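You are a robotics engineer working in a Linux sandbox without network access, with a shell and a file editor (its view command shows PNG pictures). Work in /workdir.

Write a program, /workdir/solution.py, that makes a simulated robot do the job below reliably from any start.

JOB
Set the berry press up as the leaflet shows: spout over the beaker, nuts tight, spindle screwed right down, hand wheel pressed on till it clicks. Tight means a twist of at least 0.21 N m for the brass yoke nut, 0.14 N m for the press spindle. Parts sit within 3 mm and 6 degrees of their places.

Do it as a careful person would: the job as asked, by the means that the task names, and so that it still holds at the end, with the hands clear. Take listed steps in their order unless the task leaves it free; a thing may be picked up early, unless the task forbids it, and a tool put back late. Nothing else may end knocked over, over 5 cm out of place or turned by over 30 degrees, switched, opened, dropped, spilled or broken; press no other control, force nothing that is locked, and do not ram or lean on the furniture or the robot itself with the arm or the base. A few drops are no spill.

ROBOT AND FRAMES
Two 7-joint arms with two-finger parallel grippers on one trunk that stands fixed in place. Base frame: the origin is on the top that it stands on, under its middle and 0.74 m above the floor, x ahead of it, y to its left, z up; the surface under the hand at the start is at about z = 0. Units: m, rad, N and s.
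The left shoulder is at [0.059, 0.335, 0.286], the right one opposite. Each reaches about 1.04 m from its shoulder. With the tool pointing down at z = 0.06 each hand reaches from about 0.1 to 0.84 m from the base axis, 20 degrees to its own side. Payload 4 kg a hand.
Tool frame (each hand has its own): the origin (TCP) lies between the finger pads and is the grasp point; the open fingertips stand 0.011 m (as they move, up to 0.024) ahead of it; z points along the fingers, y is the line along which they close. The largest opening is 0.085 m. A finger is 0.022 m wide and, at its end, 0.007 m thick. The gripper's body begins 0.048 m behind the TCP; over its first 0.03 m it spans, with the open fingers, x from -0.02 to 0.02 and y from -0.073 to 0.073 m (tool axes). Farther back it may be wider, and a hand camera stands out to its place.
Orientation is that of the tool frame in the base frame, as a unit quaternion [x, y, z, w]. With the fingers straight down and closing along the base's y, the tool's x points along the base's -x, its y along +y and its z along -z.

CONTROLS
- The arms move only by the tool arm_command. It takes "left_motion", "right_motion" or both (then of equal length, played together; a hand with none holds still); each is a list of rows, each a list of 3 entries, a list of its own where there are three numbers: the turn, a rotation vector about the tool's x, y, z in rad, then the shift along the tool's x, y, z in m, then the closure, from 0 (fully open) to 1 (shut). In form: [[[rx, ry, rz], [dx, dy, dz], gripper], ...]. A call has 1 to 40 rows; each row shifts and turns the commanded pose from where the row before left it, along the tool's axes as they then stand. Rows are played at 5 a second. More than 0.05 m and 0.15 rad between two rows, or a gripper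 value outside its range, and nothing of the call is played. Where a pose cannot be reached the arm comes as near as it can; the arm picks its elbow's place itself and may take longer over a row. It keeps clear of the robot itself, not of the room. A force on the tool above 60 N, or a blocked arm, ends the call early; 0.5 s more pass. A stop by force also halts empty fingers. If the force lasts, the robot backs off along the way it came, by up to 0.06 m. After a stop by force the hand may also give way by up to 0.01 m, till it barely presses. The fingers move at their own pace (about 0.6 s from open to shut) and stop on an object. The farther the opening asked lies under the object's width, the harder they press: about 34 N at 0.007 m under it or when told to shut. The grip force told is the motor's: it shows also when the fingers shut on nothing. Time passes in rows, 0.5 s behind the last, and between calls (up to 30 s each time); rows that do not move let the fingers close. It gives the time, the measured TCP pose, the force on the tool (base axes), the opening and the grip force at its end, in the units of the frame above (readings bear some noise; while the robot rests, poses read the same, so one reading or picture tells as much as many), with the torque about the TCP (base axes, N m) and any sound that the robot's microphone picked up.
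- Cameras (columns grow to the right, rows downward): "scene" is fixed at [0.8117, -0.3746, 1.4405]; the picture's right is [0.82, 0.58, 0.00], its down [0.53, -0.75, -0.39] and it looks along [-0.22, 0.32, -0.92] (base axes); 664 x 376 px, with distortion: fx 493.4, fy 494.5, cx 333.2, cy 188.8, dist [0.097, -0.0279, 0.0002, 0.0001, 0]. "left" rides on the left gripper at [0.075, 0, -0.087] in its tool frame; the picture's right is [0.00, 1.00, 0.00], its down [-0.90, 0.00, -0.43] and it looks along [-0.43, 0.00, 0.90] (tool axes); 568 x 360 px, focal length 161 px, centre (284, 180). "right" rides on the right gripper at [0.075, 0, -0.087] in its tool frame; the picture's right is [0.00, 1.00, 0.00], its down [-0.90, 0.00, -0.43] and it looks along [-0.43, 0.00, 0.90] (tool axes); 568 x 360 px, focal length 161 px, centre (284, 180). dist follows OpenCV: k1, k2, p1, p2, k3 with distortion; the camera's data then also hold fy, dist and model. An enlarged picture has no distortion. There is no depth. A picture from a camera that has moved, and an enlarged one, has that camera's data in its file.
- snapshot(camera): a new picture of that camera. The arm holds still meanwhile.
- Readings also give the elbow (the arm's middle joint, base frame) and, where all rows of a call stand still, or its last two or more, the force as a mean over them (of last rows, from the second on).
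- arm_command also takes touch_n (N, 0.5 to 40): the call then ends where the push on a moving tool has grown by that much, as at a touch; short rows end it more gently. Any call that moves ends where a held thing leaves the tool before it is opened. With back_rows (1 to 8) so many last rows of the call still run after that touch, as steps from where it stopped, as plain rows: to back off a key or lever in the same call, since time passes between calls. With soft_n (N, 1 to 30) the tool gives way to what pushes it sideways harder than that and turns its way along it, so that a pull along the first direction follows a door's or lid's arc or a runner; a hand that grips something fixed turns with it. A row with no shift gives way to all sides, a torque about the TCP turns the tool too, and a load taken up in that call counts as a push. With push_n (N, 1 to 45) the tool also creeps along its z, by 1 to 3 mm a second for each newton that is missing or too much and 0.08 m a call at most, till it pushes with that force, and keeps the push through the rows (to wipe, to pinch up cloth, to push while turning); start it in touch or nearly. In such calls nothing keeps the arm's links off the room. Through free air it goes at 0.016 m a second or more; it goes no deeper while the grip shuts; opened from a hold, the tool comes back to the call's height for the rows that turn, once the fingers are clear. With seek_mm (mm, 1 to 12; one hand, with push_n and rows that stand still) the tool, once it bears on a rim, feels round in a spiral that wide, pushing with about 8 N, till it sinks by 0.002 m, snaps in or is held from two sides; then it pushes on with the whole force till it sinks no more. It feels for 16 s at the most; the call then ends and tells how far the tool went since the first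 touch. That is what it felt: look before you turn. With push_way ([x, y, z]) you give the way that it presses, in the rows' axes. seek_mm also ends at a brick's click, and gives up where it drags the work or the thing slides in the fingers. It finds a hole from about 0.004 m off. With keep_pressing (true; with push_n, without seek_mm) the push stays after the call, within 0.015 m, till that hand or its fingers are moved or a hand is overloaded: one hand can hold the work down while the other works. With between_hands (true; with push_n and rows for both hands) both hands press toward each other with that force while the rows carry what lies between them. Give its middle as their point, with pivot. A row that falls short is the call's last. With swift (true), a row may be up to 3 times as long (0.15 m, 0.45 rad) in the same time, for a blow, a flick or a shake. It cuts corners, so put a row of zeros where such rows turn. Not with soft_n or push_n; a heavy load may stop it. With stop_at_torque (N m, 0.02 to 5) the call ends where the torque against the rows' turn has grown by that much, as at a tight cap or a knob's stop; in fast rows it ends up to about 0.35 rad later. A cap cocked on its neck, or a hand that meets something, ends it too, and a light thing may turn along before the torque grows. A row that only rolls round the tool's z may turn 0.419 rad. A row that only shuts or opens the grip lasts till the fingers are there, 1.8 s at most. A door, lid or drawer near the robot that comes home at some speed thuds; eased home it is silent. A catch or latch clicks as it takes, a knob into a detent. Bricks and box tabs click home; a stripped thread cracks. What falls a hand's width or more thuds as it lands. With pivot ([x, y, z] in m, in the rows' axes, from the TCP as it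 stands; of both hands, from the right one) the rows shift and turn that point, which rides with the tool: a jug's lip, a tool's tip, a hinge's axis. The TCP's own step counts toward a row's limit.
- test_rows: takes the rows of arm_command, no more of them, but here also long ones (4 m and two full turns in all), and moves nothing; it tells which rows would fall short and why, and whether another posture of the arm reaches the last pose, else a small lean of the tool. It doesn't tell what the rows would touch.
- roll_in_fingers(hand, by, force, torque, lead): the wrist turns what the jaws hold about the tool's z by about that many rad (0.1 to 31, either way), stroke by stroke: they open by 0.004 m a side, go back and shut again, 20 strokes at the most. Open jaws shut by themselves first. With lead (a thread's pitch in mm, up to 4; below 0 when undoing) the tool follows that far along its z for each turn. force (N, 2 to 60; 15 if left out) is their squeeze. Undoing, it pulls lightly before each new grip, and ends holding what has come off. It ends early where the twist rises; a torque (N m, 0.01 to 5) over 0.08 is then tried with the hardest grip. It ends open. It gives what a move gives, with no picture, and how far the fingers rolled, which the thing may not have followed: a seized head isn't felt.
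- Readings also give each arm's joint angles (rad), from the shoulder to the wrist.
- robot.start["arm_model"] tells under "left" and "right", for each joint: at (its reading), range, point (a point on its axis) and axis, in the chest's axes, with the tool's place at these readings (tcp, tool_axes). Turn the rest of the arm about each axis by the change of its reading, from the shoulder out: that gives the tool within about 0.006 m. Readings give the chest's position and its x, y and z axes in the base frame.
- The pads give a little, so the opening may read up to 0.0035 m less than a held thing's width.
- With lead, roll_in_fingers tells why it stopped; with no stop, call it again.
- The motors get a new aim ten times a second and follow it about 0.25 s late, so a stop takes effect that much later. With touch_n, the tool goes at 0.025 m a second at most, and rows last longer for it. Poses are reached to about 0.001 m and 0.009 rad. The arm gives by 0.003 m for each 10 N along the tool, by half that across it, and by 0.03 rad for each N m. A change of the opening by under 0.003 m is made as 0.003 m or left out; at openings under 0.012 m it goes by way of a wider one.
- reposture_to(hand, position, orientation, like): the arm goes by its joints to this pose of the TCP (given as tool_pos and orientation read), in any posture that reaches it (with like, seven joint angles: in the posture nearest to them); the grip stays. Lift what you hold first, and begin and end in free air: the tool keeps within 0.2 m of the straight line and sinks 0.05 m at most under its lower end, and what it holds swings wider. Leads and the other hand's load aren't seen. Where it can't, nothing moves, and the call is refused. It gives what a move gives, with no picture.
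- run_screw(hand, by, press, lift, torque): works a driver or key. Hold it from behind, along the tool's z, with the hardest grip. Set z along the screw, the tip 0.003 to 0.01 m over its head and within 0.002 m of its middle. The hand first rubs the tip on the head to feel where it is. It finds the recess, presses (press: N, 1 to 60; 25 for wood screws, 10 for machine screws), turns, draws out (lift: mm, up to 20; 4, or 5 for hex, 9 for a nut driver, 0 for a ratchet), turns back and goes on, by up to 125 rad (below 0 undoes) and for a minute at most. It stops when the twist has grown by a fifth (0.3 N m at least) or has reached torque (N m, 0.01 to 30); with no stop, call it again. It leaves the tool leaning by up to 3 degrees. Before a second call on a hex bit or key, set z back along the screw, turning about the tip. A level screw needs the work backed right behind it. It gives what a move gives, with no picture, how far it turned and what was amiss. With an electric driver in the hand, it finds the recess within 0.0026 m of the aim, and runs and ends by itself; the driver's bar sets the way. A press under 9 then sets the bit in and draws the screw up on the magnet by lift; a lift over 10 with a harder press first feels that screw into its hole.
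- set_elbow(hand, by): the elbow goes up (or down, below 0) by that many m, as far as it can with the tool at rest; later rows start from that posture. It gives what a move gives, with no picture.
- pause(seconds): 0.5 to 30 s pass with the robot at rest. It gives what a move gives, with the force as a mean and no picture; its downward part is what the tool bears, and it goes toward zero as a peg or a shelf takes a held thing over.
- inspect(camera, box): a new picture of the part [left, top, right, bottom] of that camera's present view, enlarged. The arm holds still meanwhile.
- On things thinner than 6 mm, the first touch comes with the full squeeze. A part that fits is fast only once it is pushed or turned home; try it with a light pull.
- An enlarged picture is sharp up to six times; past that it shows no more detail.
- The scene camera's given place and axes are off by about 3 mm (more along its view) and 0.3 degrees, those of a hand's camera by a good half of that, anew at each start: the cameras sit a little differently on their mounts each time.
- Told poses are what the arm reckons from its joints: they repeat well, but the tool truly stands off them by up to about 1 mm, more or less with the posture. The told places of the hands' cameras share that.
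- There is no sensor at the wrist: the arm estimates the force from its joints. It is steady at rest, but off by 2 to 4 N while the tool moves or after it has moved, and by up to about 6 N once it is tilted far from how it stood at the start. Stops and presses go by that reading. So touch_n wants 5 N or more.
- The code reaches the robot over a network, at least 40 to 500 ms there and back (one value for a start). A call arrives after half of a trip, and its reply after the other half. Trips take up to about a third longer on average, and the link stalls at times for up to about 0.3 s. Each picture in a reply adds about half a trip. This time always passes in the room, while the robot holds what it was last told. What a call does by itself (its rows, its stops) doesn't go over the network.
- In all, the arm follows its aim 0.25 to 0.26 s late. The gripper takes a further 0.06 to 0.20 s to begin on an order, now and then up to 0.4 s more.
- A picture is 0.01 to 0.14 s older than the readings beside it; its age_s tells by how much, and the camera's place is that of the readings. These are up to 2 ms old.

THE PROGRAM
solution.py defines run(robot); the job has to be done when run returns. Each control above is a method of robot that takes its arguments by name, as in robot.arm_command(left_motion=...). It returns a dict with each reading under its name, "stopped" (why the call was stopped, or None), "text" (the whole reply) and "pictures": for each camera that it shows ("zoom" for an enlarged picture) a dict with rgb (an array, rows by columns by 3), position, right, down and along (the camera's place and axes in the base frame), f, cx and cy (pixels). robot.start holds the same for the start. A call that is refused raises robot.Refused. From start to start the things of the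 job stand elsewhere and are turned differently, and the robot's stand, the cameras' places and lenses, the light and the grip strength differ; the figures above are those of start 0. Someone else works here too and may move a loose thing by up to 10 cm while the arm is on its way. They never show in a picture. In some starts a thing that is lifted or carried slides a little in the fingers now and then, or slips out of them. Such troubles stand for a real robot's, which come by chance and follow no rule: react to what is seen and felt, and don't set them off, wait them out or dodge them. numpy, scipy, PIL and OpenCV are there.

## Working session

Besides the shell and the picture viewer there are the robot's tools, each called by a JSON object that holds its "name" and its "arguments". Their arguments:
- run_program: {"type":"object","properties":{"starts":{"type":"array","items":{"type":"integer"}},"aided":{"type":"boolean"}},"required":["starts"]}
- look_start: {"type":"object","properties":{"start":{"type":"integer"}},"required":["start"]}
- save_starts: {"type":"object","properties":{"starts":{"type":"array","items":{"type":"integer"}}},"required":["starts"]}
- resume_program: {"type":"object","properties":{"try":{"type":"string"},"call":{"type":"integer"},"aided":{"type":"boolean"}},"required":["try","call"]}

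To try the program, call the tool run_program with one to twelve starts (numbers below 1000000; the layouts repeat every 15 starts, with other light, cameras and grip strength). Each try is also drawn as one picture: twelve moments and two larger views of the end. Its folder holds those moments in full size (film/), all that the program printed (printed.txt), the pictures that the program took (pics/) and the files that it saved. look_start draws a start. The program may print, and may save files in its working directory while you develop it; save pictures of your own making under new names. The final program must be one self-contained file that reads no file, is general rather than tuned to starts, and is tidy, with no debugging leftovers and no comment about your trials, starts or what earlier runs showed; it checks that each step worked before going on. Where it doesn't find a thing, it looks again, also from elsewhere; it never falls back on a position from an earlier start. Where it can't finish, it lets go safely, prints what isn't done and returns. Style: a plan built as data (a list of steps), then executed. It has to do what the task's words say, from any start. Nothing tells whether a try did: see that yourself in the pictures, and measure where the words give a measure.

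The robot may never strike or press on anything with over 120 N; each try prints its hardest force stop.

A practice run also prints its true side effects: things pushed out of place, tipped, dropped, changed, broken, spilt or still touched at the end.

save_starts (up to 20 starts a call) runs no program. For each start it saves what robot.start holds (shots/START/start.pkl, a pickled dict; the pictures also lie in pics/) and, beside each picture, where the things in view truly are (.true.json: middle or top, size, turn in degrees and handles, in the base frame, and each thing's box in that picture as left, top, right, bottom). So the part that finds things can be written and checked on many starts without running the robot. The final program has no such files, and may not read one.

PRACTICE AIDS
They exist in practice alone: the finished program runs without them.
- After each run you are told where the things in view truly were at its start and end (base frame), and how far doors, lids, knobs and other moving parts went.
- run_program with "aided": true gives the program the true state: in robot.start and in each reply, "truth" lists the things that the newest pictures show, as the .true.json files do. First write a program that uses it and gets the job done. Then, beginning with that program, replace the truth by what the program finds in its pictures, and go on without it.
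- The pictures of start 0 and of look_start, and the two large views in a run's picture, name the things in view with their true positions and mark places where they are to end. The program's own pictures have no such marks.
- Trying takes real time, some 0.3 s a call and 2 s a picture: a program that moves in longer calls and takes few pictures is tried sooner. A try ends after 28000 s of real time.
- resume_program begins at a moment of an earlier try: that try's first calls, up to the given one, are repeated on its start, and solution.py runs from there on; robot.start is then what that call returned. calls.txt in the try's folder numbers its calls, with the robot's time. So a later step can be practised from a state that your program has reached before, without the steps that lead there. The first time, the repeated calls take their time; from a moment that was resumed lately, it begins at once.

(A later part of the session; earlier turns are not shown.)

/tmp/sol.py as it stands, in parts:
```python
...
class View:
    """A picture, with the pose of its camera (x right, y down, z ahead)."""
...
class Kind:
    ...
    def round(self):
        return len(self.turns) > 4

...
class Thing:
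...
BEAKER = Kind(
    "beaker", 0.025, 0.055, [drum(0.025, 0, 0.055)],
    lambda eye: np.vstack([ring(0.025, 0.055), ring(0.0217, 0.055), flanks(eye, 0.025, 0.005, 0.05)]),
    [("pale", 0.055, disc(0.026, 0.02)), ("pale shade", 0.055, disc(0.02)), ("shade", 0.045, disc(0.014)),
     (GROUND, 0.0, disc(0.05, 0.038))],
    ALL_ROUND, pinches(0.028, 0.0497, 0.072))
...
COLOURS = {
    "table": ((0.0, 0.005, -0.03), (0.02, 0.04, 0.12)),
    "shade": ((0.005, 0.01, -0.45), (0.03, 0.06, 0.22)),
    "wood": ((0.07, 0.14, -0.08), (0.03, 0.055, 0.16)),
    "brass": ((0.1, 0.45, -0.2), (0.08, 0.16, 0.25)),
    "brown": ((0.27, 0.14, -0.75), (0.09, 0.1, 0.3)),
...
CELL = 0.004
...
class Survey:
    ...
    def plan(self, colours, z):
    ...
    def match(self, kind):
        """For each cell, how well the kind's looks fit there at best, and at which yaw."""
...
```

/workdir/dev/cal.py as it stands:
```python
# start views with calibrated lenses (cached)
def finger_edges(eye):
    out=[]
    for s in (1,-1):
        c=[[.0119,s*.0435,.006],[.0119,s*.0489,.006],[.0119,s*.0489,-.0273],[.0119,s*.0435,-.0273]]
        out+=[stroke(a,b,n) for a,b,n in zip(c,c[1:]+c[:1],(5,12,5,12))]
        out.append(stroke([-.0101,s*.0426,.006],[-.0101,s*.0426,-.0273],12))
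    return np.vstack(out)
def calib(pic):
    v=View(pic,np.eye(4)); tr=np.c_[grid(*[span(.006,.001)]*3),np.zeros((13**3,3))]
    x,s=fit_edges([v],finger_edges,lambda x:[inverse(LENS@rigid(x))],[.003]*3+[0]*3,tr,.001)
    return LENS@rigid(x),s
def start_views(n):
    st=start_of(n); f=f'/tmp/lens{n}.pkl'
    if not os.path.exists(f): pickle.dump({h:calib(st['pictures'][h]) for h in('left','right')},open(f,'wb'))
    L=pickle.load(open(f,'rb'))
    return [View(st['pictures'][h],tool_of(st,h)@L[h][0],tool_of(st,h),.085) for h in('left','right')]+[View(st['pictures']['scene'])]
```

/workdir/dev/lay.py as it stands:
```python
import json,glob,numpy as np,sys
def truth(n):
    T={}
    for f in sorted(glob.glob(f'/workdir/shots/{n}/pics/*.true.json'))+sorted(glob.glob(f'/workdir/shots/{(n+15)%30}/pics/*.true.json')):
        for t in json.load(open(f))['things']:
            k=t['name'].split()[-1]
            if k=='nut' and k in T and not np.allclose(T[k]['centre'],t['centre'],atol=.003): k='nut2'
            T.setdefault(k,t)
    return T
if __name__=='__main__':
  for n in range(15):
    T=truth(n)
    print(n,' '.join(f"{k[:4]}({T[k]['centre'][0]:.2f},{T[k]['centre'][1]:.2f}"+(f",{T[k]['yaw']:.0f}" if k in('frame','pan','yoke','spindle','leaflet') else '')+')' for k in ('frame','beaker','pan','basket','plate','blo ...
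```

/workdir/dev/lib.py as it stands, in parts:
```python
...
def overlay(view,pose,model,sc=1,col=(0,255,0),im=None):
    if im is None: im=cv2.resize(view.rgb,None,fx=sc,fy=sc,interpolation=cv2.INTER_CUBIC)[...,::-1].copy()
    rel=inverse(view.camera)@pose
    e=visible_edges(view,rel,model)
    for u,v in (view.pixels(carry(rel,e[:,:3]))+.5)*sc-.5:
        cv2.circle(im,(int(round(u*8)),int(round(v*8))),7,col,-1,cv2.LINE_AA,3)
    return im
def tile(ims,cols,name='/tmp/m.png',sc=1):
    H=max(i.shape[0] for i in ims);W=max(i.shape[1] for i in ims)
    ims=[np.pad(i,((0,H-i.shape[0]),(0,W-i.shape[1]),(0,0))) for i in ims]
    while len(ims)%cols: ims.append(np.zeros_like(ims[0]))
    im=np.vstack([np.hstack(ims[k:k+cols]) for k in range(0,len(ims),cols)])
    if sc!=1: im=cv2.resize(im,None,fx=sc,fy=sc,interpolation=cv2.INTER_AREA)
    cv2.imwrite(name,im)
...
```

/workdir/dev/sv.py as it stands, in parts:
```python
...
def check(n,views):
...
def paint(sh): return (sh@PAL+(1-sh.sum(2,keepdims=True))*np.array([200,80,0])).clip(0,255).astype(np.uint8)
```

```bash
cd /workdir; grep -v "^\[ *[0-9]* *[0-9.]*\] *sank" runs/021_start0/log.txt | cut -c1-190 | tail -n +14
```

```text
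[ 30   42.9]      spindle [0.672 0.164] err [-3.9  0.7 -0.2] tilt 84.5/84
[ 30   42.9] STEP 0 stand the beaker in its ring (real 50)
[ 30   42.9] take beaker left cost 0.08 grasp [ 0.256  -0.108   0.0493 -0.     -0.     -1.0472] goal [ 0.5162 -0.0724  0.0643 -0.     -0.     -1.3319]
[ 33   53.0]   fit3 locate beaker s=0.99 moved [-1.6 -0.9 -0.4] 0.0deg err [-0.6  0.1 -0.9] tilt 0.0/0
[ 35   55.1]   fit4 locate beaker s=0.97 moved [ 0.4 -0.  -0.2] 0.0deg err [-0.3  0.1 -1.1] tilt 0.0/0
[ 41   66.5]   held 0.0496 F [-0.1  0.1 -0.1]
[ 44   72.8]   fit5 peek press frame s=0.97 moved [-1.1  1.2 -0.7] 0.2deg err [ 0.4 -0.2 -1. ] yaw -0.1 tilt 0.0/0
[ 45   72.8]   fit6 load beaker ok=True open 0.0496 off [ 0.2 -0.   0.2] [ 0.2 -0.3  0. ] err [-0.2  0.2 -0.2] tilt 0.7/1
[ 48   76.7]   fit7 load beaker ok=True open 0.0496 off [ 0.1 -0.   0.3] [ 0.3 -0.4  0. ] err [ 0.1  0.1 -0.4] tilt 0.1/0
[ 53   83.9]   let go at z 0.0146 F [-1.2 -0.2  3.4]
[ 56   87.6]   fit8 check_seat beaker s=1.00 moved [ 0.7 -0.3 -0.2] 0.0deg err [0.1 0.5 0.3] tilt 0.0/0
[ 56   87.6] STEP 1 set the pan on the frame, spout over the beaker (real 104)
[ 58   92.8] take juice pan left cost 0.65 grasp [ 0.2341 -0.0246  0.0376 -0.     -0.     -2.8798] goal [ 0.5181  0.0713  0.1156 -0.     -0.     -0.019 ]
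[ 61   98.4]   fit9 locate juice pan s=0.85 moved [-2.9  2.3  1. ] 2.8deg err [ 0.3 -0.5  0.5] yaw -0.8 tilt 0.0/0
[ 63  100.5]   fit10 locate juice pan s=0.83 moved [-0.2 -0.2 -0.1] 0.2deg err [ 0.1 -0.7  0.4] yaw -1.1 tilt 0.0/0
[ 69  111.2]   held 0.0041 F [-1.   0.9 -1.3]
[ 72  117.4]   fit11 peek press frame s=0.78 moved [-0.6  0.  -0.8] 0.1deg err [-0.2 -0.2 -1.1] yaw -0.1 tilt 0.0/0
[ 73  117.4]   fit12 load juice pan ok=True open 0.0041 off [ 0.3 -0.1  2.4] [-0.1 -0.  -0.1] err [ 0.1 -1.3 -1. ] yaw -2.0 tilt 0.3/1
[ 76  121.7]   fit13 load juice pan ok=True open 0.0041 off [ 0.3 -0.2  2.3] [-0.2  0.1 -0.1] err [-0.2 -1.3 -0.2] yaw -2.1 tilt 0.6/1
[ 79  126.9]   let go at z 0.0766 F [-1.   0.4  2.2]
[ 82  130.7]   fit14 check_seat juice pan s=0.85 moved [0.7 0.9 0.8] 0.5deg err [0.  0.2 0.3] yaw -1.6 tilt 0.0/0
[ 82  130.7] STEP 2 set the basket in the pan (real 155)
[ 84  133.6] take basket right cost 0.06 grasp [ 0.4739 -0.1581  0.0796 -0.     -0.      0.2618] goal [ 0.5075  0.0557  0.1686 -0.     -0.      0.2508]
[ 87  137.0]   fit15 locate basket s=0.78 moved [ 2.2 -0.5 -0.1] 0.0deg err [ 0.2 -1.5 -0.6] tilt 0.0/0
[ 89  139.1]   fit16 locate basket s=0.89 moved [-0.1  0.1  0.2] 0.0deg err [ 0.1 -1.4 -0.4] tilt 0.0/0
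[ 95  150.0]   held 0.0065 F [ 0.8 -0.1 -5. ]
[ 98  152.3]   fit17 peek juice pan s=0.92 moved [ 0.7 -1.3  1.7] 0.0deg err [ 0.7 -1.1  1.2] yaw -1.6 tilt 0.0/0
[ 99  152.3]   fit18 load basket ok=True open 0.0065 off [0.1 0.  0.3] [-0.1 -0.3 -0. ] err [ 0.5 -1.9  0. ] tilt 0.6/0
[102  155.6]   fit19 load basket ok=True open 0.0065 off [0.1 0.1 0.5] [-0.2 -0.2 -0. ] err [ 0.8 -1.4 -0.7] tilt 0.3/1
[107  164.3]   let go at z 0.0889 F [-0.6  0.3  1.5]
[110  168.4]   fit20 check_seat basket s=0.86 moved [0.5 0.5 0.1] 0.0deg err [ 1.3 -1.1 -0.4] tilt 0.0/0
[110  168.4] STEP 3 lay the plate in the basket (real 199)
[112  172.4] take press plate right cost 0.20 grasp [ 0.648  -0.18    0.0384 -0.     -0.      0.2618] goal [ 0.5183  0.0169  0.1774 -0.     -0.      0.7744]
[115  176.2]   fit21 locate press plate s=0.98 moved [-2.3  0.2  0.1] 0.0deg err [ 0.7 -0.8  0.1] tilt 0.0/0
[117  178.3]   fit22 locate press plate s=0.97 moved [-0.1  0.3  0.1] 0.0deg err [ 0.5 -0.5  0.3] tilt 0.0/0
[123  189.0]   held 0.0216 F [ 0.4  0.1 -1.5]
[126  192.7]   fit23 peek basket s=0.93 moved [0.7 0.5 0.4] 0.0deg err [ 2.  -0.6 -0.1] tilt 0.0/0
[127  192.7]   fit24 load press plate ok=True open 0.0216 off [ 0.2 -0.  -0. ] [ 0.1 -0.   0. ] err [ 0.5 -1.3  0.1] tilt 0.2/1
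[130  194.8]   fit25 load press plate ok=True open 0.0216 off [ 0.3  0.  -0. ] [0.2 0.1 0. ] err [ 0.7 -0.3  0.4] tilt 0.2/1
[135  199.3]   said arm_command r stopped in row 22 (right hand): the force on the tool changed by as much as was asked; the commanded pose now lies on the row's line, as far along as the to
[135  204.4]   let go at z 0.1396 F [ 1.3  0.3 -0.2]
[138  208.1]   fit26 check_seat press plate s=1.00 moved [0.2 0.2 0.3] 0.0deg err [ 1.2 -0.4  0.3] tilt 0.0/0
[138  208.1] STEP 4 set the block on the plate (real 246)
[140  211.9] take pressure block right cost 0.44 grasp [ 0.536   0.132   0.0381 -0.     -0.      0.7854] goal [ 0.5192  0.0176  0.1891 -0.     -0.      0.7744]
[143  217.6]   fit27 locate pressure block s=0.99 moved [ 0.2 -1.2 -0.3] 0.0deg err [ 1.2 -0.2 -0.1] tilt 0.0/0
[145  219.8]   fit28 locate pressure block s=1.00 moved [-0.2 -0.6 -0.2] 0.0deg err [ 1.  -0.8 -0.3] tilt 0.0/0
[151  230.7]   held 0.0381 F [ 0.6  0.7 -1.8]
[154  235.0]   fit29 peek press plate s=0.97 moved [ 0.3 -0.   0.4] 0.0deg err [ 1.5 -0.4  0.4] tilt 0.0/0
[155  235.0]   fit30 load pressure block ok=True open 0.0381 off [ 0.2  0.1 -0.5] [ 0.1 -0.8  0. ] err [ 0.7 -0.6  0.6] tilt 0.8/0
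[158  237.7]   fit31 load pressure block ok=True open 0.0381 off [ 0.2  0.  -0.4] [ 0.1 -0.7  0. ] err [ 0.7 -0.4  0.3] tilt 0.1/1
[163  242.2]   said arm_command r stopped in row 16 (right hand): the force on the tool changed by as much as was asked; the commanded pose now lies on the row's line, as far along as the to
[163  246.4]   let go at z 0.1513 F [ 1.6 -0.5  1.6]
[166  250.3]   fit32 check_seat pressure block s=0.96 moved [ 0.4  0.4 -0. ] 0.0deg err [ 0.9 -1.   0.2] tilt 0.0/0
[166  250.3] STEP 5 set the yoke on the posts (real 297)
[168  254.1] take yoke right cost 0.18 grasp [ 0.204   0.248   0.0269 -0.     -0.      0.1309] goal [ 0.5165  0.0168  0.2269 -0.     -0.     -0.0199]
[171  259.1]   fit33 locate yoke s=0.93 moved [-2.   1.9  0.6] 3.2deg err [ 2.  -1.1  0.6] yaw -0.7 tilt 0.0/0
[173  261.2]   fit34 locate yoke s=0.84 moved [-0.3  0.5  0.3] 0.3deg err [ 1.8 -0.6  1. ] yaw -1.0 tilt 0.0/0
[179  271.9]   held 0.0299 F [ 0.5 -0.2 -4.4]
[182  277.0]   fit35 peek press frame s=0.94 moved [ 1.2 -1.4  0.2] 0.4deg err [ 0.8 -1.6 -0.1] yaw -0.5 tilt 0.0/0
[183  277.0]   fit36 load yoke ok=True open 0.0299 off [0.1 0.1 0.5] [-0. -0. -0.] err [ 0.9 -1.2  0.6] yaw -0.9 tilt 0.3/0
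[186  279.3]   fit37 load yoke ok=True open 0.0299 off [0.  0.1 0.9] [-0.2  0.9 -0.1] err [ 1.4 -1.2  1. ] yaw -0.2 tilt 1.1/0
[191  283.9]   said arm_command r stopped in row 26 (right hand): the force on the tool changed by as much as was asked; the commanded pose now lies on the row's line, as far along as the to
[191  289.9]   let go at z 0.2008 F [-0.7 -0.1 -2.2]
[194  293.6]   fit38 check_seat yoke s=0.81 moved [ 0.1 -0.1  1. ] 0.3deg err [ 1.8 -1.7  1. ] yaw 0.2 tilt 0.0/0
[194  293.6] STEP 6 start the first nut (real 354)
[196  297.4] take nut right cost 0.29 grasp [ 0.436   0.12    0.0279 -0.     -0.      1.5708] goal [ 0.5957  0.0134  0.2514 -0.     -0.     -0.0261]
[200  308.9]   fit39 locate nut s=0.84 moved [ 1.2 -1.7  0.6] 0.0deg err [ 0.2 -0.7  0.1] tilt 0.0/0
[202  311.0]   fit40 locate nut s=0.88 moved [-0.   0.3  0.4] 0.0deg err [ 0.2 -0.3  0.4] tilt 0.0/0
[208  322.2]   held 0.0287 F [ 0.9 -0.9 -2.9]
[211  327.9]   fit41 peek press frame s=0.52 moved [ 1.2 -0.2  0.3] 0.0deg err [ 2.  -1.7  0. ] yaw -0.5 tilt 0.0/0
[214  329.9]   fit42 peek press frame s=0.93 moved [ 0.2  0.6 -0.1] 0.0deg err [ 1.  -1.  -0.4] yaw -0.5 tilt 0.0/0
[215  329.9]   fit43 load nut ok=True open 0.0287 off [-0.5  0.1 -0.2] [-0.  -0.2 -0. ] err [ 1.2 -0.7  1.3] tilt 0.1/0
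[218  332.4]   fit44 load nut ok=True open 0.0287 off [-0.5 -0.  -0.3] [-0.1 -0.3  0. ] err [ 0.7 -0.6  1.4] tilt 0.1/0
[223  337.0]   said arm_command r stopped in row 10 (right hand): the force on the tool changed by as much as was asked; the commanded pose now lies on the row's line, as far along as the to
[223  339.8]   let go at z 0.2246 F [0.5 1.1 0.3]
[226  343.5]   fit45 check_seat nut s=0.81 moved [0.1 0.2 0.5] 0.0deg err [ 0.9 -0.9  0.5] tilt 0.0/0
[226  343.5] STEP 7 tighten the first nut (real 409)
[229  345.5]   fit46 stand_over nut s=0.84 moved [ 0.1 -0.1  0.5] 0.0deg err [ 1.1 -1.   0.5] tilt 0.0/0
[235  352.6]   said roll_in_fingers r fingers rolled: 14.835 | strokes: 6 F [1.8, -1.1, -0.3] z 0.2494
[236  415.0]   said roll_in_fingers r fingers rolled: 12.915 | strokes: 5 F [1.6, -0.2, 0.3] z 0.2466
[237  474.9]   said roll_in_fingers r fingers rolled: 9.652 | strokes: 6 | stopped: the twist at the wrist rose to the torque asked for F [1.2, -1.2, 0.0] z 0.2449
[240  542.4]   fit47 check_seat nut s=0.75 moved [-0.1 -0.   0.6] 0.0deg err [ 1.  -1.   1.1] tilt 0.0/0
[240  542.4] STEP 8 start the second nut (real 666)
[242  546.3] take nut left cost 0.27 grasp [ 0.36   -0.004   0.0279 -0.     -0.     -1.8326] goal [ 0.4399  0.018   0.2514 -0.     -0.     -0.0261]
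[245  552.8]   fit48 locate nut s=0.84 moved [1.  0.2 0.5] 0.0deg err [0.  0.2 0. ] tilt 0.0/0
[247  554.8]   fit49 locate nut s=0.91 moved [ 0.  -0.5  0.4] 0.0deg err [ 0.1 -0.4  0.4] tilt 0.0/0
[253  565.7]   held 0.0296 F [-0.6  0.3 -0.7]
[256  571.0]   fit50 peek press frame s=0.93 moved [-0.8  0.3  0.2] 0.0deg err [ 0.1 -0.7 -0.1] yaw -0.5 tilt 0.0/0
[257  571.0]   fit51 load nut ok=True open 0.0296 off [-0.1 -0.1 -0.2] [-0.  -0.3 -0. ] err [ 0.3 -0.4  0.2] tilt 0.7/1
[260  573.1]   fit52 load nut ok=True open 0.0296 off [-0.2 -0.1 -0.2] [-0.1 -0.6 -0. ] err [ 0.7 -0.4  1. ] tilt 0.3/1
[265  580.2]   let go at z 0.2240 F [-0.9  0.4  6. ]
[269  585.7]   fit53 check_seat nut s=0.74 moved [0.6 0.2 0.5] 0.0deg err [ 0.7 -0.5  0.5] tilt 0.0/0
[269  585.7] STEP 9 tighten the second nut (real 709)
[272  587.3]   fit54 stand_over nut s=0.72 moved [-0.2 -0.3  0.4] 0.0deg err [ 0.5 -0.8  0.4] tilt 0.0/0
[278  594.4]   said roll_in_fingers l fingers rolled: 16.755 | strokes: 6 F [-0.8, 0.5, 0.8] z 0.2483
[279  657.9]   said roll_in_fingers l fingers rolled: 15.708 | strokes: 6 F [-1.4, 0.4, 0.5] z 0.2461
[280  728.9]   said roll_in_fingers l fingers rolled: 5.166 | strokes: 4 | stopped: the twist at the wrist rose to the torque asked for F [0.1, 0.5, 0.2] z 0.2446
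[283  771.0]   fit55 check_seat nut s=0.79 moved [-0.4  0.   0.4] 0.0deg err [ 0.1 -0.8  0.9] tilt 0.0/0
[283  771.0] STEP 10 stand the spindle in the yoke (real 976)
[292  786.6]   fit56 locate spindle s=0.63 moved [ 4.6  1.9 -1. ] 3.0deg err [-0.3  0.6 -0.1] tilt 83.2/84
[292  786.6]   fit57 examine spindle holder s=0.65 moved [ 0.1 -0.7 -1.8] 0.6deg err [ 0.1  0.3 -1.8] yaw -0.4 tilt 0.0/0
[294  793.3] take spindle left cost 0.38 grasp [ 0.7282  0.1416  0.0329  0.0015 -0.119  -0.4399] goal [ 0.29    0.0803  0.0325 -0.     -0.096  -1.5708]
[298  805.8]   fit58 locate spindle s=0.60 moved [1.6 2.8 0.4] 2.1deg err [0.6 1.9 0.1] tilt 83.4/84
[300  807.9]   fit59 locate spindle s=0.55 moved [-0.  -0.9 -0. ] 0.5deg err [0.7 1.3 0.1] tilt 83.3/84
[300  807.9] TROUBLE     ~~~~~^^^^^^^^^^^^^^^
  File "solution.py", line 1454, in take
    locate([arm.look(thing.points(), 0.006)], thing, 0.004)
    ~~~~~~^^^^^^^^^^^^^^^^^^^^^^^^^^^^^^^^^^^^^^^^^^^^^^^^^
  File "solution.py", line 1296, in locate
    raise Lost(f"the {thing.kind.name} is not where it was seen")
<run_path>.Lost: the spindle is not where it was seen

[331  842.1]   fit60 shift_frame press frame s=0.62 moved [4.2 4.1 0. ] 2.0deg err [ 3.  -0.9 -0.3] yaw -1.0 tilt 0.0/0
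[331  842.1] survey 61 wall [0.556 0.442] -0.6
[331  842.1]      frame [0.5202 0.0161] err [ 3.  -0.9 -0.3] yaw -1.0 tilt 0.0/0
[331  842.1]      yoke [0.521 0.015] err [ 4. -1.  0.] yaw -0.3 tilt 0.0/0
[331  842.1]      basket [0.5222 0.0171] err [ 4.2 -0.9 -0.5] tilt 0.0/0
[331  842.1]      wheel [0.928 0.08 ] err [-1.   0.  -0.5] tilt 0.0/0
[331  842.1]      pan [0.521  0.0162] err [ 3.8 -1.3 -0.5] yaw -2.1 tilt 0.0/0
[331  842.1]      holder [0.744 0.04 ] 
[331  842.1]      plate [0.5227 0.0174] err [ 3.7 -1.6  0. ] tilt 0.0/0
[331  842.1]      block [0.5231 0.0178] err [ 4.1 -1.2  0.2] tilt 0.0/0
[331  842.1]      beaker [ 0.5186 -0.0718] err [ 2.6 -0.8  0.5] tilt 0.0/0
[331  842.1]      first nut [0.5991 0.0131] err [ 4.1 -1.9  0.5] tilt 0.0/0
[331  842.1]      second nut [0.4423 0.0186] err [ 3.3 -0.4  0.5] tilt 0.0/0
[331  842.1]      spindle [0.672 0.164] err [-3.9  0.7 -0.2] tilt 84.5/84
[337  856.2]   fit62 locate spindle s=0.64 moved [5.  4.9 2.3] 4.8deg err [-0.5  2.   1.5] tilt 85.3/84
[337  856.2]   fit63 examine spindle holder s=0.65 moved [-0.1 -0.9 -1.7] 0.6deg err [-0.1  0.1 -1.7] yaw -0.4 tilt 0.0/0
[339  863.4] take spindle left cost 0.38 grasp [ 0.7262  0.1375  0.0334  0.2598 -0.0836 -0.4651] goal [ 0.29    0.0803  0.0325 -0.     -0.096  -1.5708]
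[342  875.1]   fit64 locate spindle s=0.74 moved [-0.3 -3.7 -1.7] 2.6deg err [-0.1 -0.   1. ] tilt 83.9/84
[344  877.2]   fit65 locate spindle s=0.77 moved [ 0.8 -0.  -0.8] 0.7deg err [ 0.6 -0.2  0.7] tilt 83.2/84
[350  888.1]   held 0.0136 F [-0.8  1.3 -0.4]
[353  893.3]   fit66 load spindle ok=True open 0.0136 off [0.4 0.  0.4] [-0.  -0.4  0. ] err [ 0.4 -1.4  1.3] tilt 84.7/85
[355  896.0]   said arm_command l stopped in row 11 (left hand): the force on the tool changed by as much as was asked; the commanded pose now lies on the row's line, as far along as the too
[355  898.8]   let go at z 0.0076 F [-0.3  1.3  0.9]
[365  917.1]   fit67 locate spindle s=0.71 moved [ 1.4  0.9 -1.7] 0.3deg err [ 1.2 -0.9 -1. ] tilt 84.6/84
[367  922.6] take spindle right cost 0.28 grasp [ 0.2909  0.0455  0.0283  0.     -0.6911  1.5651] goal [ 0.5279  0.0018  0.2902 -0.      0.7854 -1.0875]
[370  929.4]   fit68 locate spindle s=0.74 moved [0.3 1.6 0.6] 0.3deg err [ 1.6  0.7 -0.6] tilt 84.8/84
[372  931.5]   fit69 locate spindle s=0.81 moved [-0.4 -0.5  0.4] 0.4deg err [ 1.5  0.2 -0.4] tilt 85.0/84
[378  942.4]   held 0.0275 F [ 2.7  0.4 -6.1]
[382  955.7]   fit70 peek yoke s=0.77 moved [-3.7 -0.6 -0. ] 0.0deg err [ 0.2 -1.6 -0. ] yaw -0.3 tilt 0.0/0
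[383  955.7]   fit71 load spindle ok=True open 0.0275 off [ 2.2 -0.  -4.2] [-0.2 -2.1  0.2] err [ 2.  -2.9  0.4] tilt 2.0/1
[386  957.9]   fit72 load spindle ok=True open 0.0275 off [ 2.2 -0.1 -4.3] [-0.2 -2.2  0.2] err [ 1.5 -3.4  0.9] tilt 0.3/1
[391  962.5]   said arm_command r stopped in row 23 (right hand): the force on the tool changed by as much as was asked; the commanded pose now lies on the row's line, as far along as the to
[391  967.9]   let go at z 0.1960 F [ 4.3 -2.  -2.8]
[394  971.8]   fit73 check_seat spindle s=0.70 moved [ 0.3 -0.1 -0.1] 0.0deg err [ 0.5 -1.6 -0.1] tilt 0.0/0
[394  971.8] STEP 11 screw the spindle right down (real 1215)
[397  977.5]   fit74 stand_over spindle s=0.82 moved [0.  1.3 0.2] 0.0deg err [ 0.5 -0.3  0.2] tilt 0.0/0
[403  984.7]   said roll_in_fingers r fingers rolled: 15.533 | strokes: 6 F [1.3, 0.3, 0.1] z 0.2886
[404 1046.4]   said roll_in_fingers r fingers rolled: 8.936 | strokes: 5 | stopped: the twist at the wrist rose to the torque asked for F [-0.2, -0.1, -0.8] z 0.2848
[407 1103.1]   fit75 check_seat spindle s=0.79 moved [-0.2 -0.9  0.1] 0.0deg err [ 0.3 -1.2  0.1] tilt 0.0/0
[407 1103.1] STEP 12 set the hand wheel on the spindle (real 1406)
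[409 1106.9] take hand wheel left cost 0.97 grasp [ 0.9193  0.0823  0.0366 -0.     -0.6632 -0.2618] goal [ 0.5097  0.0196  0.2996 -0.     -0.6632 -0.5639]
[412 1111.1]   fit76 locate hand wheel s=0.98 moved [ 2.   0.2 -0.6] 0.0deg err [ 1.   0.2 -1.1] tilt 0.0/0
[414 1113.2]   fit77 locate hand wheel s=1.00 moved [ 0.2 -0.1 -0.3] 0.0deg err [ 1.2  0.  -1.4] tilt 0.0/0
[420 1124.1]   held 0.0420 F [-2.6  1.6 -1.4]
[423 1129.2]   fit78 peek spindle s=0.73 moved [0.  1.8 0.1] 0.0deg err [0.3 0.6 0.1] tilt 0.0/0
[424 1129.2]   fit79 load hand wheel ok=True open 0.0420 off [ 0.5 -0.1 -0. ] [ 0.  -0.1  0.1] err [ 0.1 -0.1 -1.2] tilt 0.4/0
[427 1131.9]   fit80 load hand wheel ok=True open 0.0420 off [ 0.6 -0.1 -0.1] [ 0.  -0.1  0.1] err [ 0.8  0.1 -1.3] tilt 0.2/0
[432 1140.2]   let go at z 0.2630 F [-2.8  1.1  4.2]
[435 1144.4]   fit81 check_seat hand wheel s=0.98 moved [-0.3 -0.2 -0.3] 0.0deg err [-0.  -0.6 -0.8] tilt 0.0/0
[435 1144.4] STEP 13 press the hand wheel on till it clicks (real 1466)
[438 1146.8]   fit82 stand_over hand wheel s=0.97 moved [-0.6  0.4 -0.4] 0.0deg err [-0.6 -0.2 -0.9] tilt 0.0/0
[444 1154.0]   said arm_command l stopped in row 6 (left hand): the force on the tool changed by as much as was asked; the commanded pose now lies on the row's line, as far along as the tool
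[445 1156.1]   said arm_command l heard: snap F [-5.0, 3.9, 29.1] z 0.3132
[449 1164.3]   fit83 check_seat hand wheel s=0.98 moved [-0.  -0.3 -1.2] 0.0deg err [-0.6  0.4 -0.7] tilt 0.0/0
[453 1171.0] END (real 1500)
```

```bash
cd /workdir && cat runs/021_start3/log.txt | cut -c1-190 | head -70
```

```text
[ 31   44.0]   fit1 shift_frame press frame s=0.70 moved [2.8 1.3 0. ] 0.5deg err [ 0.5  1.3 -0.3] yaw 0.5 tilt 0.0/0
[ 31   44.0] survey 2 wall [ 0.584 -0.438] -179.4
[ 31   44.0]      frame [ 0.5908 -0.0187] err [ 0.5  1.3 -0.3] yaw 0.5 tilt 0.0/0
[ 31   44.0]      yoke [ 0.596 -0.156] err [-1.  1.  0.] yaw 2.5 tilt 0.0/0
[ 31   44.0]      basket [0.372 0.064] err [-1.   1.  -0.5] tilt 0.0/0
[ 31   44.0]      wheel [ 0.268 -0.188] err [ 2.   0.  -0.5] tilt 0.0/0
[ 31   44.0]      pan [0.948 0.012] err [ 6.5  7.  -0.5] yaw -4.0 tilt 0.0/0
[ 31   44.0]      holder [ 0.42 -0.1 ] err [0. 0. 0.] yaw 0.0 tilt 0.0/0
[ 31   44.0]      plate [0.5   0.188] err [-1.  3.  0.] tilt 0.0/0
[ 31   44.0]      block [0.28 0.12] err [ 0.  -1.   0.2] tilt 0.0/0
[ 31   44.0]      beaker [ 0.144 -0.38 ] err [-673.  -418.    -0.5] tilt 0.0/0
[ 31   44.0]      first nut [ 0.76  -0.136] err [-1.   0.  -0.5] tilt 0.0/0
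[ 31   44.0]      second nut [0.72  0.092] err [-2.   0.  -0.5] tilt 0.0/0
[ 31   44.0]      spindle [ 0.336 -0.152] err [-1.6  0.8 -0.2] tilt 84.5/84
[ 31   44.0] STEP 0 stand the beaker in its ring (real 54)
[ 31   44.0] take beaker right cost 1.45 grasp [ 0.1521 -0.3753  0.0508 -0.      0.7854  0.5236] goal [ 0.5833  0.0759  0.0658 -0.      0.7854  2.365 ]
[ 34   59.4]   fit3 locate beaker s=0.42 moved [-2.9  5.   0.1] 0.0deg err [-675.9 -413.    -0.4] tilt 0.0/0
[ 34   59.4] TROUBLE     ~~~~~^^^^^^^^^^^^^^^
  File "solution.py", line 1449, in take
    locate([arm.look(thing.points(), 0.02)], thing, 0.008 if thing.examined else 0.016)
    ~~~~~~^^^^^^^^^^^^^^^^^^^^^^^^^^^^^^^^^^^^^^^^^^^^^^^^^^^^^^^^^^^^^^^^^^^^^^^^^^^^^
  File "solution.py", line 1296, in locate
    raise Lost(f"the {thing.kind.name} is not where it was seen")
<run_path>.Lost: the beaker is not where it was seen

[ 64   94.1]   fit4 shift_frame press frame s=0.76 moved [1.2 1.9 0. ] 0.2deg err [-0.7  1.9 -0.3] yaw -0.2 tilt 0.0/0
[ 64   94.1] survey 5 wall [ 0.584 -0.438] -179.4
[ 64   94.1]      frame [ 0.5892 -0.0181] err [-0.7  1.9 -0.3] yaw -0.2 tilt 0.0/0
[ 64   94.1]      yoke [ 0.6   -0.156] err [3. 1. 0.] yaw 2.5 tilt 0.0/0
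[ 64   94.1]      basket [0.372 0.064] err [-1.   1.  -0.5] tilt 0.0/0
[ 64   94.1]      wheel [ 0.268 -0.188] err [ 2.   0.  -0.5] tilt 0.0/0
[ 64   94.1]      pan [0.948 0.008] err [ 6.5  3.  -0.5] yaw -4.0 tilt 0.0/0
[ 64   94.1]      holder [ 0.42 -0.1 ] err [0. 0. 0.] yaw 0.0 tilt 0.0/0
[ 64   94.1]      plate [0.5   0.188] err [-1.  3.  0.] tilt 0.0/0
[ 64   94.1]      block [0.28 0.12] err [ 0.  -1.   0.2] tilt 0.0/0
[ 64   94.1]      beaker [ 0.136 -0.38 ] err [-681.  -418.    -0.5] tilt 0.0/0
[ 64   94.1]      first nut [ 0.764 -0.136] err [ 3.   0.  -0.5] tilt 0.0/0
[ 64   94.1]      second nut [0.724 0.092] err [ 2.   0.  -0.5] tilt 0.0/0
[ 64   94.1]      spindle [ 0.336 -0.152] err [-1.6  0.8 -0.2] tilt 84.5/84
[ 64   94.1] TROUBLE     step.do(job)
    ~~~~~~~^^^^^
  File "solution.py", line 1602, in do
    way = self.choose_way(job, thing)
  File "solution.py", line 1629, in choose_way
    raise Trouble(f"no hand can bring the {thing.kind.name} to its place")
<run_path>.Trouble: no hand can bring the beaker to its place

[ 64   94.1] TROUBLE     step.do(job)
    ~~~~~~~^^^^^
  File "solution.py", line 1602, in do
    way = self.choose_way(job, thing)
  File "solution.py", line 1629, in choose_way
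    raise Trouble(f"no hand can bring the {thing.kind.name} to its place")
<run_path>.Trouble: no hand can bring the beaker to its place

[ 64   94.1] TROUBLE     step.do(job)
    ~~~~~~~^^^^^
  File "solution.py", line 1602, in do
    way = self.choose_way(job, thing)
  File "solution.py", line 1629, in choose_way
    raise Trouble(f"no hand can bring the {thing.kind.name} to its place")
<run_path>.Trouble: no hand can bring the beaker to its place

[ 64   94.1] TROUBLE     step.do(job)
    ~~~~~~~^^^^^
  File "solution.py", line 1602, in do
    way = self.choose_way(job, thing)
  File "solution.py", line 1629, in choose_way
    raise Trouble(f"no hand can bring the {thing.kind.name} to its place")
<run_path>.Trouble: no hand can bring the beaker to its place
```

View /workdir/runs/021_start0/film.png

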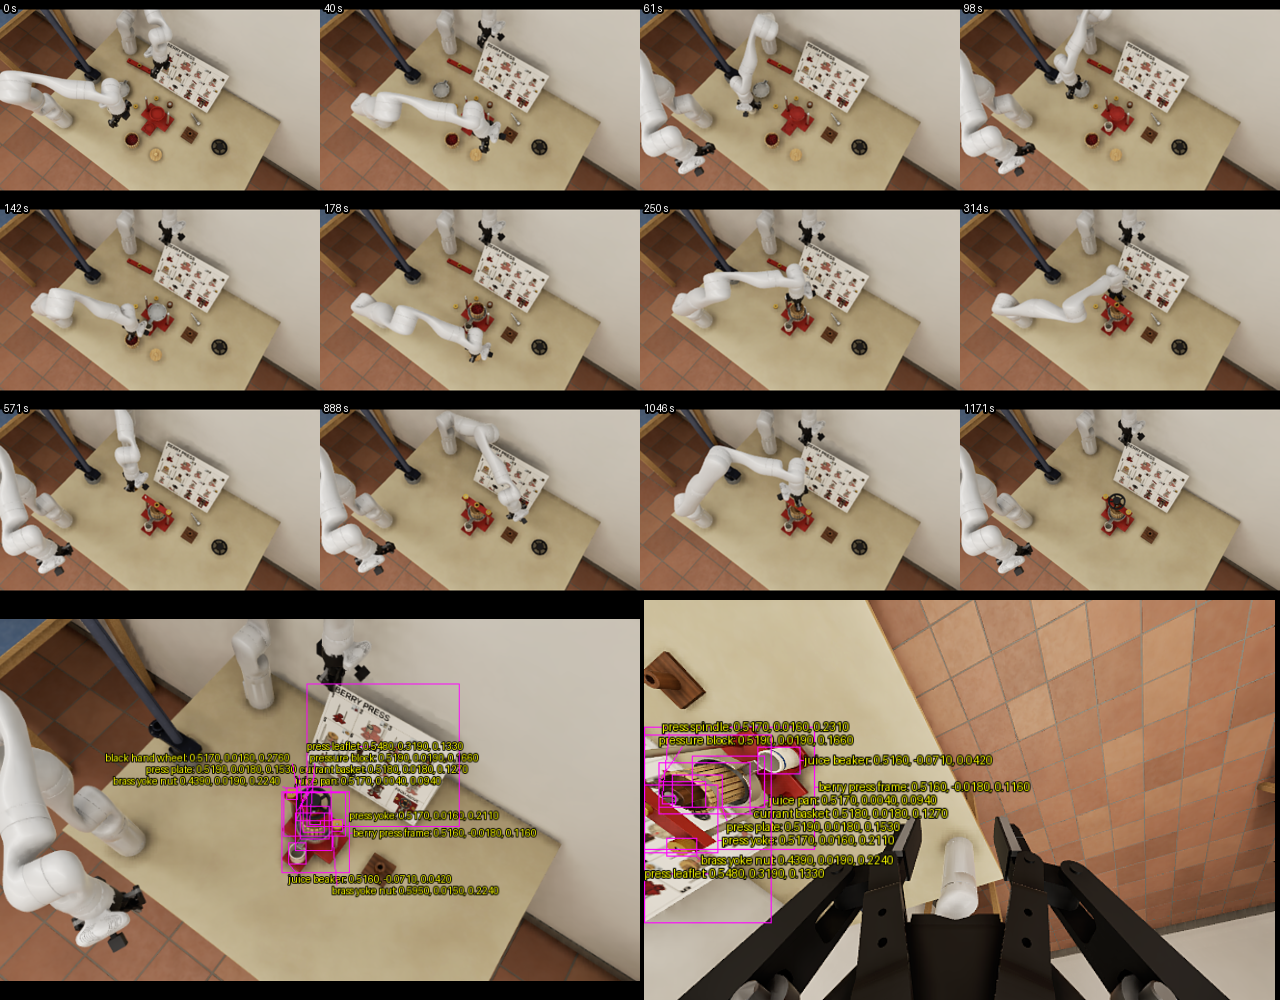

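```bash
cd /workdir && ls -l --time-style=full-iso runs/021_start0 | awk '{print $6,$7,$9}' | sort | sed -n '2,4p;$p'; ls -l --time-style=full-iso runs/021_start3 | awk '{print $6,$7,$9}' | sort | sed -n '2,4p;$p'; du -sh runs/021_start0; ls runs/021_start0 | grep -v fit; cat dev/lib.py; cat dev/sv.py
```

```text
1970-01-01 00:00:00.000000000 calls.txt
1970-01-01 00:00:00.000000000 film.png
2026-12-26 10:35:12.304887080 solution.py
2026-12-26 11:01:03.393165894 film
1970-01-01 00:00:00.000000000 calls.txt
1970-01-01 00:00:00.000000000 film.png
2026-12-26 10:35:14.441376258 solution.py
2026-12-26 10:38:47.349109542 film
63M	runs/021_start0
calls.txt
film
film.png
log.txt
pics
printed.txt
solution.py
state0.pkl
state1.pkl
state10.pkl
state11.pkl
state12.pkl
state13.pkl
state2.pkl
state3.pkl
state4.pkl
state5.pkl
state6.pkl
state7.pkl
state8.pkl
state9.pkl
import sys,pickle,glob,os
src=''.join(open(f).read() for f in sorted(glob.glob('/workdir/src/[a-y]_*.py')))
open('/tmp/_lib.py','w').write(src)
exec(compile(src,'/tmp/_lib.py','exec'))
np.set_printoptions(precision=4, suppress=True, linewidth=200)
def oldfix(f):
    f=pickle.load(open('/workdir/dev/'+f,'rb')); return LENS@rigid(np.r_[f[:3],-f[3:6]])
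def lview(l,lens):
    return View(l[4],l[2]@lens,l[2],l[3])
def overlay(view,pose,model,sc=1,col=(0,255,0),im=None):
    if im is None: im=cv2.resize(view.rgb,None,fx=sc,fy=sc,interpolation=cv2.INTER_CUBIC)[...,::-1].copy()
    rel=inverse(view.camera)@pose
    e=visible_edges(view,rel,model)
    for u,v in (view.pixels(carry(rel,e[:,:3]))+.5)*sc-.5:
        cv2.circle(im,(int(round(u*8)),int(round(v*8))),7,col,-1,cv2.LINE_AA,3)
    return im
def tile(ims,cols,name='/tmp/m.png',sc=1):
    H=max(i.shape[0] for i in ims);W=max(i.shape[1] for i in ims)
    ims=[np.pad(i,((0,H-i.shape[0]),(0,W-i.shape[1]),(0,0))) for i in ims]
    while len(ims)%cols: ims.append(np.zeros_like(ims[0]))
    im=np.vstack([np.hstack(ims[k:k+cols]) for k in range(0,len(ims),cols)])
    if sc!=1: im=cv2.resize(im,None,fx=sc,fy=sc,interpolation=cv2.INTER_AREA)
    cv2.imwrite(name,im)
def unwrap(view,pose,z0,z1,r,res=1e-4):
    eye=(inverse(pose)@view.camera)[:3,3]; s=np.array([-eye[1],eye[0],0]); s/=norm(s)
    Z,S=np.meshgrid(np.arange(z0,z1,res),np.arange(-r,r,res))
    P=S[...,None]*s+Z[...,None]*UP
    im=view.sample(view.rgb,view.pixels(carry(inverse(view.camera)@pose,P.reshape(-1,3)).reshape(P.shape)))[...,::-1].copy()
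    for z in np.arange(np.ceil(z0/.005)*.005,z1,.005): cv2.line(im,(int(round((z-z0)/res)),0),(int(round((z-z0)/res)),8+6*(round(z/.005)%2==0)),(255,0,0),1)
    return im
sys.path.insert(0,'/workdir/dev')
from lay import truth as truth_of
def start_of(n): return pickle.load(open(f'/workdir/shots/{n}/start.pkl','rb'))
def tool_of(st,h):
    P=np.eye(4); P[:3,:3]=Rotation.from_quat(st[h+'_orientation']).as_matrix(); P[:3,3]=st[h+'_tool_pos']; return P
def tpose(T,k):
    t=T[k]; P=at(t['centre'][0],t['centre'][1],0,np.radians(t['yaw']))
    return P@at(y={'frame':0.035,'pan':0.0135}.get(k,0))
def old_views(tag):
    L=pickle.load(open('/workdir/runs/005_start4/log.pkl','rb')); out=[]
    for l in L:
        if l[0]==tag:
            P=np.eye(4); P[:3,3]=l[2][0]; P[:3,:3]=l[2][1]
            out.append(View(l[3],P@oldfix('fix4b.pkl' if l[1][0]=='r' else 'fix4l.pkl'),P,.085))
    return out
def refine(views,make,g0,pose,names=None,reach=.001,yaw=False):
    """make(g)->model; per-view xy offsets with prior"""
    g=np.array(g0,float); n=len(g); x=np.zeros(n+3+2*len(views)); x[:n]=g
    def rel(x,i): return inverse(views[i].camera)@pose@at(x[n]+x[n+3+2*i],x[n+1]+x[n+4+2*i],0,x[n+2])
    for w in (2,1.5,1,.7,.5):
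        F=[];M=[]
        for i,v in enumerate(views):
            eye=inverse(rel(x,i))[:3,3]; e=make(x[:n])(eye); m=v.shows(carry(rel(x,i),e[:,:3])); M.append((eye,m)); F.append(v.find_edges(rel(x,i),e[m],reach*w))
        res=lambda x:np.concatenate([((v.pixels(carry(rel(x,i),make(x[:n])(M[i][0])[M[i][1],:3]))-F[i][0])*F[i][1]).sum(1)*F[i][2] for i,v in enumerate(views)])
        ok=np.concatenate([f[3] for f in F])
        for it in range(3):
            r=res(x); W=ok/(1+(r/(reach*w/4))**2)/(1.5e-4**2)/8
            J=np.array([(res(x+1e-5*e)-r)/1e-5 for e in np.eye(len(x))]).T
            st=np.r_[[.002]*n,.003,.003,.03 if yaw else 1e-6,[.0003]*(2*len(views))]**-2; x0=np.r_[g0,np.zeros(len(x)-n)]
            x-=np.linalg.solve(J.T*W@J+np.diag(st),J.T*W@r+st*(x-x0))
    print('g',np.round(x[:n]*1000,2),'pose',x[n:n+3],'support',(ok&(abs(r)<3e-4)).mean().round(2))
    return x[:n],pose@at(x[n],x[n+1],0,x[n+2])
exec(open('/workdir/dev/lib.py').read()); exec(open('/workdir/dev/cal.py').read())
import time
KS=dict(leaflet=LEAFLET,frame=FRAME,yoke=YOKE,basket=BASKET,wheel=WHEEL,pan=PAN,holder=HOLDER,plate=PLATE,block=BLOCK,beaker=BEAKER,nut=NUT,nut2=NUT,spindle=SPINDLE)
def check(n,views):
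    T=truth_of(n%15); S=Survey(views); things=[Thing(ROBOT_FEET,np.eye(4))]; out=f'{n:2d} '
    for k,K in KS.items():
        (P,s),(P2,s2)=S.find(K,things,2); things.append(Thing(K,P))
        c=carry(P,[[0,0,.048]])[0] if K is SPINDLE else P[:3,3]
        e=min(norm(c[:2]-tpose(T,q)[:2,3]) for q in (('nut','nut2') if K is NUT else (k,)))
        a=0 if K.round else np.degrees(wrap((yaw_of(P)-yaw_of(tpose(T,k)))*len(K.turns))/len(K.turns))
        bad=e>.014 or abs(a)>12
        out+=f"{k[:3]} {s*100:2.0f}/{s2*100:2.0f} {e*1000:2.0f}{'!!' if bad else '  '}"+(f'({a:.0f})' if abs(a)>8 else '')
    print(out,flush=True); return S
if __name__=='__main__':
  for n in map(int,sys.argv[1:]):
    t=time.time(); S=check(n,start_views(n))
  print(time.time()-t)
PAL=np.array([(150,190,200),(90,110,120),(0,140,255),(0,255,255),(20,60,130),(0,0,255),(255,255,255),(0,0,0)],np.float32)
def paint(sh): return (sh@PAL+(1-sh.sum(2,keepdims=True))*np.array([200,80,0])).clip(0,255).astype(np.uint8)
```

```bash
cd /workdir && cat >> dev/lib.py <<'E'
KINDS={k:v for k,v in list(globals().items()) if isinstance(v,Kind)}
def unpack(d):
    v=View(dict(rgb=cv2.imdecode(d['png'],1),f=d['focal'][0],fy=d['focal'][1],cx=d['centre'][0]+.5,cy=d['centre'][1]+.5,dist=d['bend']),d['camera'],d['tool'],d['opening'],[Thing(KINDS[k],p) for k,p in d['screens']])
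    for k,x in d.get('more',{}).items(): setattr(v,k,x)
    return v
def fit_of(run,n):
    f=pickle.load(open(glob.glob(f'/workdir/runs/{run}*/fit{n:03d}.pkl')[0],'rb')); f['views']=[unpack(d) for d in f['views']]; return f
E
cat > dev/show.py <<'E'
# show.py cols scale run:n[:model] ...
exec(open('/workdir/dev/lib.py').read())
ims=[]
for a in sys.argv[3:]:
    run,n,*m=a.split(':'); f=fit_of(run,int(n)); K=KINDS[f['kind']]
    for v in f['views'][:2]:
        im=overlay(v,f['pose'],eval(m[0]) if m else K.edges,float(sys.argv[2])); cv2.putText(im,a,(4,16),0,.5,(255,0,0),1); ims.append(im)
tile(ims,int(sys.argv[1]))
E
python3 dev/show.py 3 1 021_start0:56 021_start0:58 021_start0:59 021_start0:69 021_start0:71 021_start0:73 021_start0:74 021_start0:78:head_edges
```

```text
(no output)
```

View /tmp/m.png

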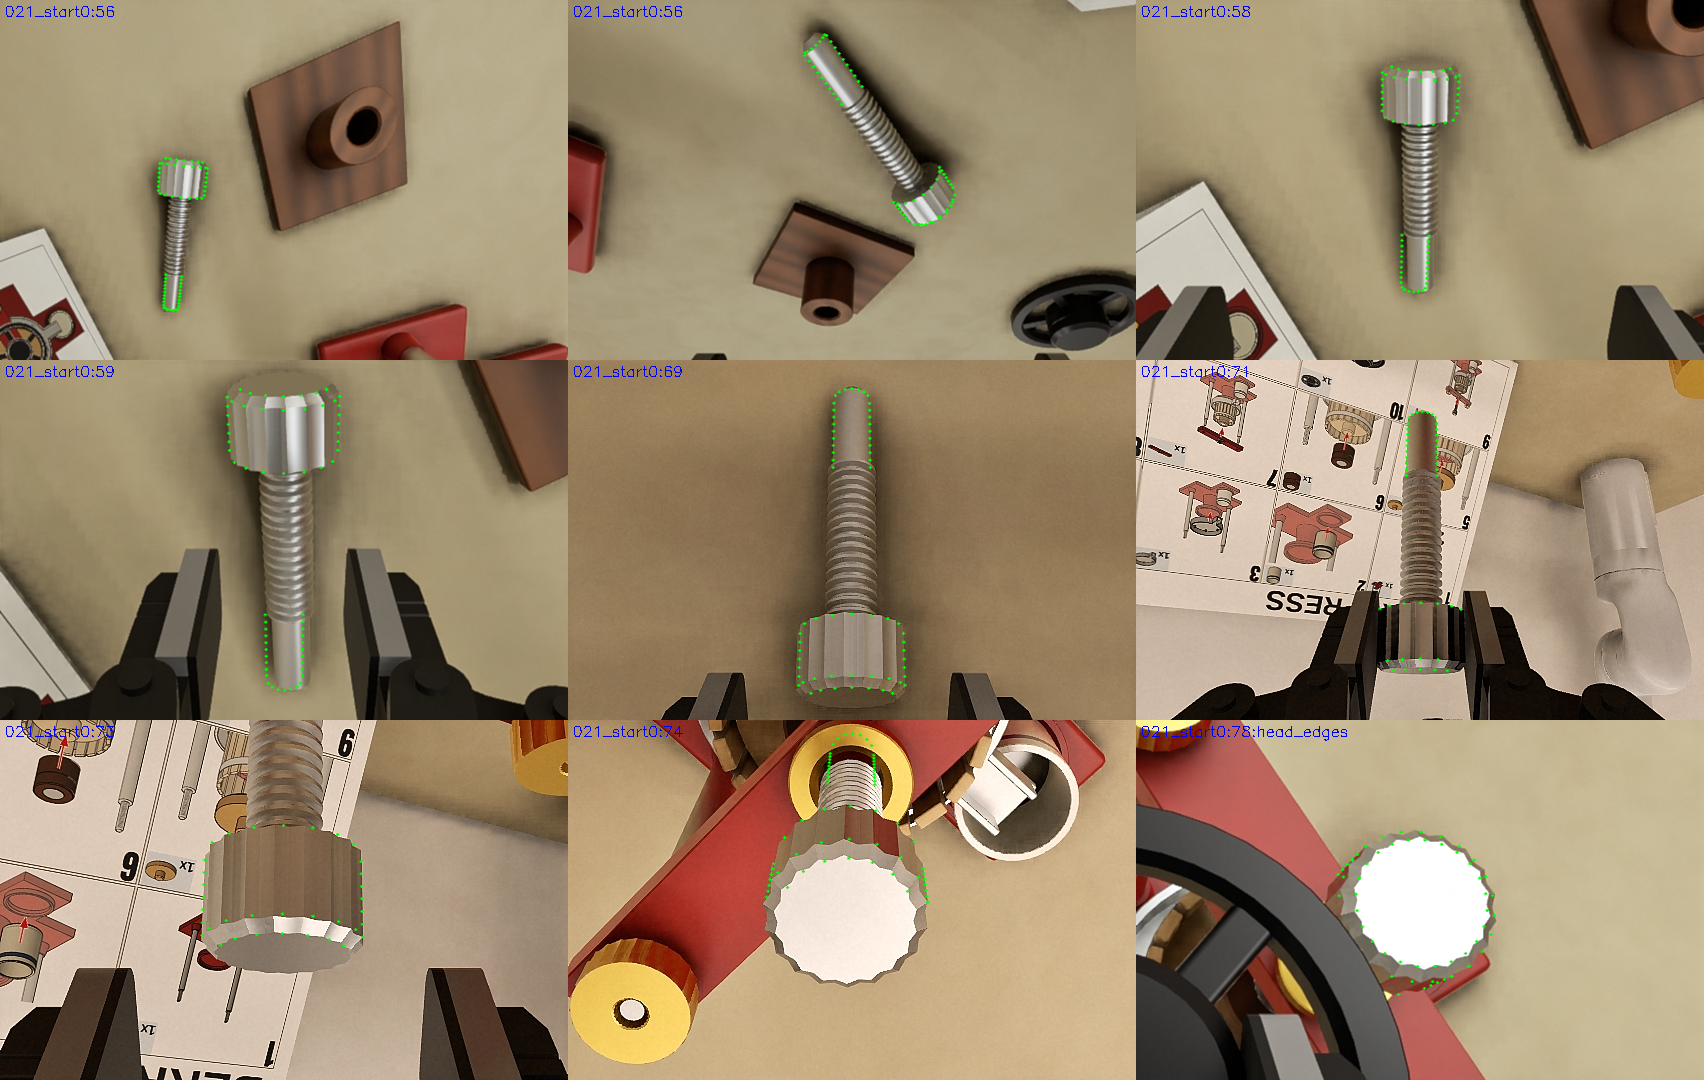

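```bash
cd /workdir && cat > /tmp/a.py <<'E'
exec(open('/workdir/dev/sv.py').read().replace("if __name__=='__main__':","if 0:"))
f=fit_of('021_start3',2); V=f['views']; print(len(V))
S=check(3,V)
tile([v.rgb[...,::-1] for v in V],4,sc=.7)
m,_=S.match(BEAKER)
i=np.round((np.array([.817,.038])-S.cells[0,0])/CELL).astype(int); print(m[i[0]-3:i[0]+4,i[1]-3:i[1]+4].max())
for c,z,p in BEAKER.looks:
    q=np.round((p+[.817,.038]-S.cells[0,0])/CELL).astype(int); print(c,S.plan(c,z)[q[:,0],q[:,1]].mean())
pl=np.dstack([S.plan(c,.03) for c in COLOURS]); cv2.imwrite('/tmp/p.png',cv2.resize(paint(pl),None,fx=2,fy=2,interpolation=cv2.INTER_NEAREST))
E
python3 /tmp/a.py
```

```text
10
 3 lea 62/57  2  fra 88/76  2  yok 81/35  1  bas 77/47  1  whe 69/55  2  pan 81/75 10  hol 92/58  0  pla 78/55  3  blo 79/39  1  bea 71/70 792!!nut 87/81  1  nut 81/51  2  spi 83/71  2  
0.6594749391936138
pale 0.6052297
pale shade 0.7187391
shade 0.5520065
table shade 0.826101
```

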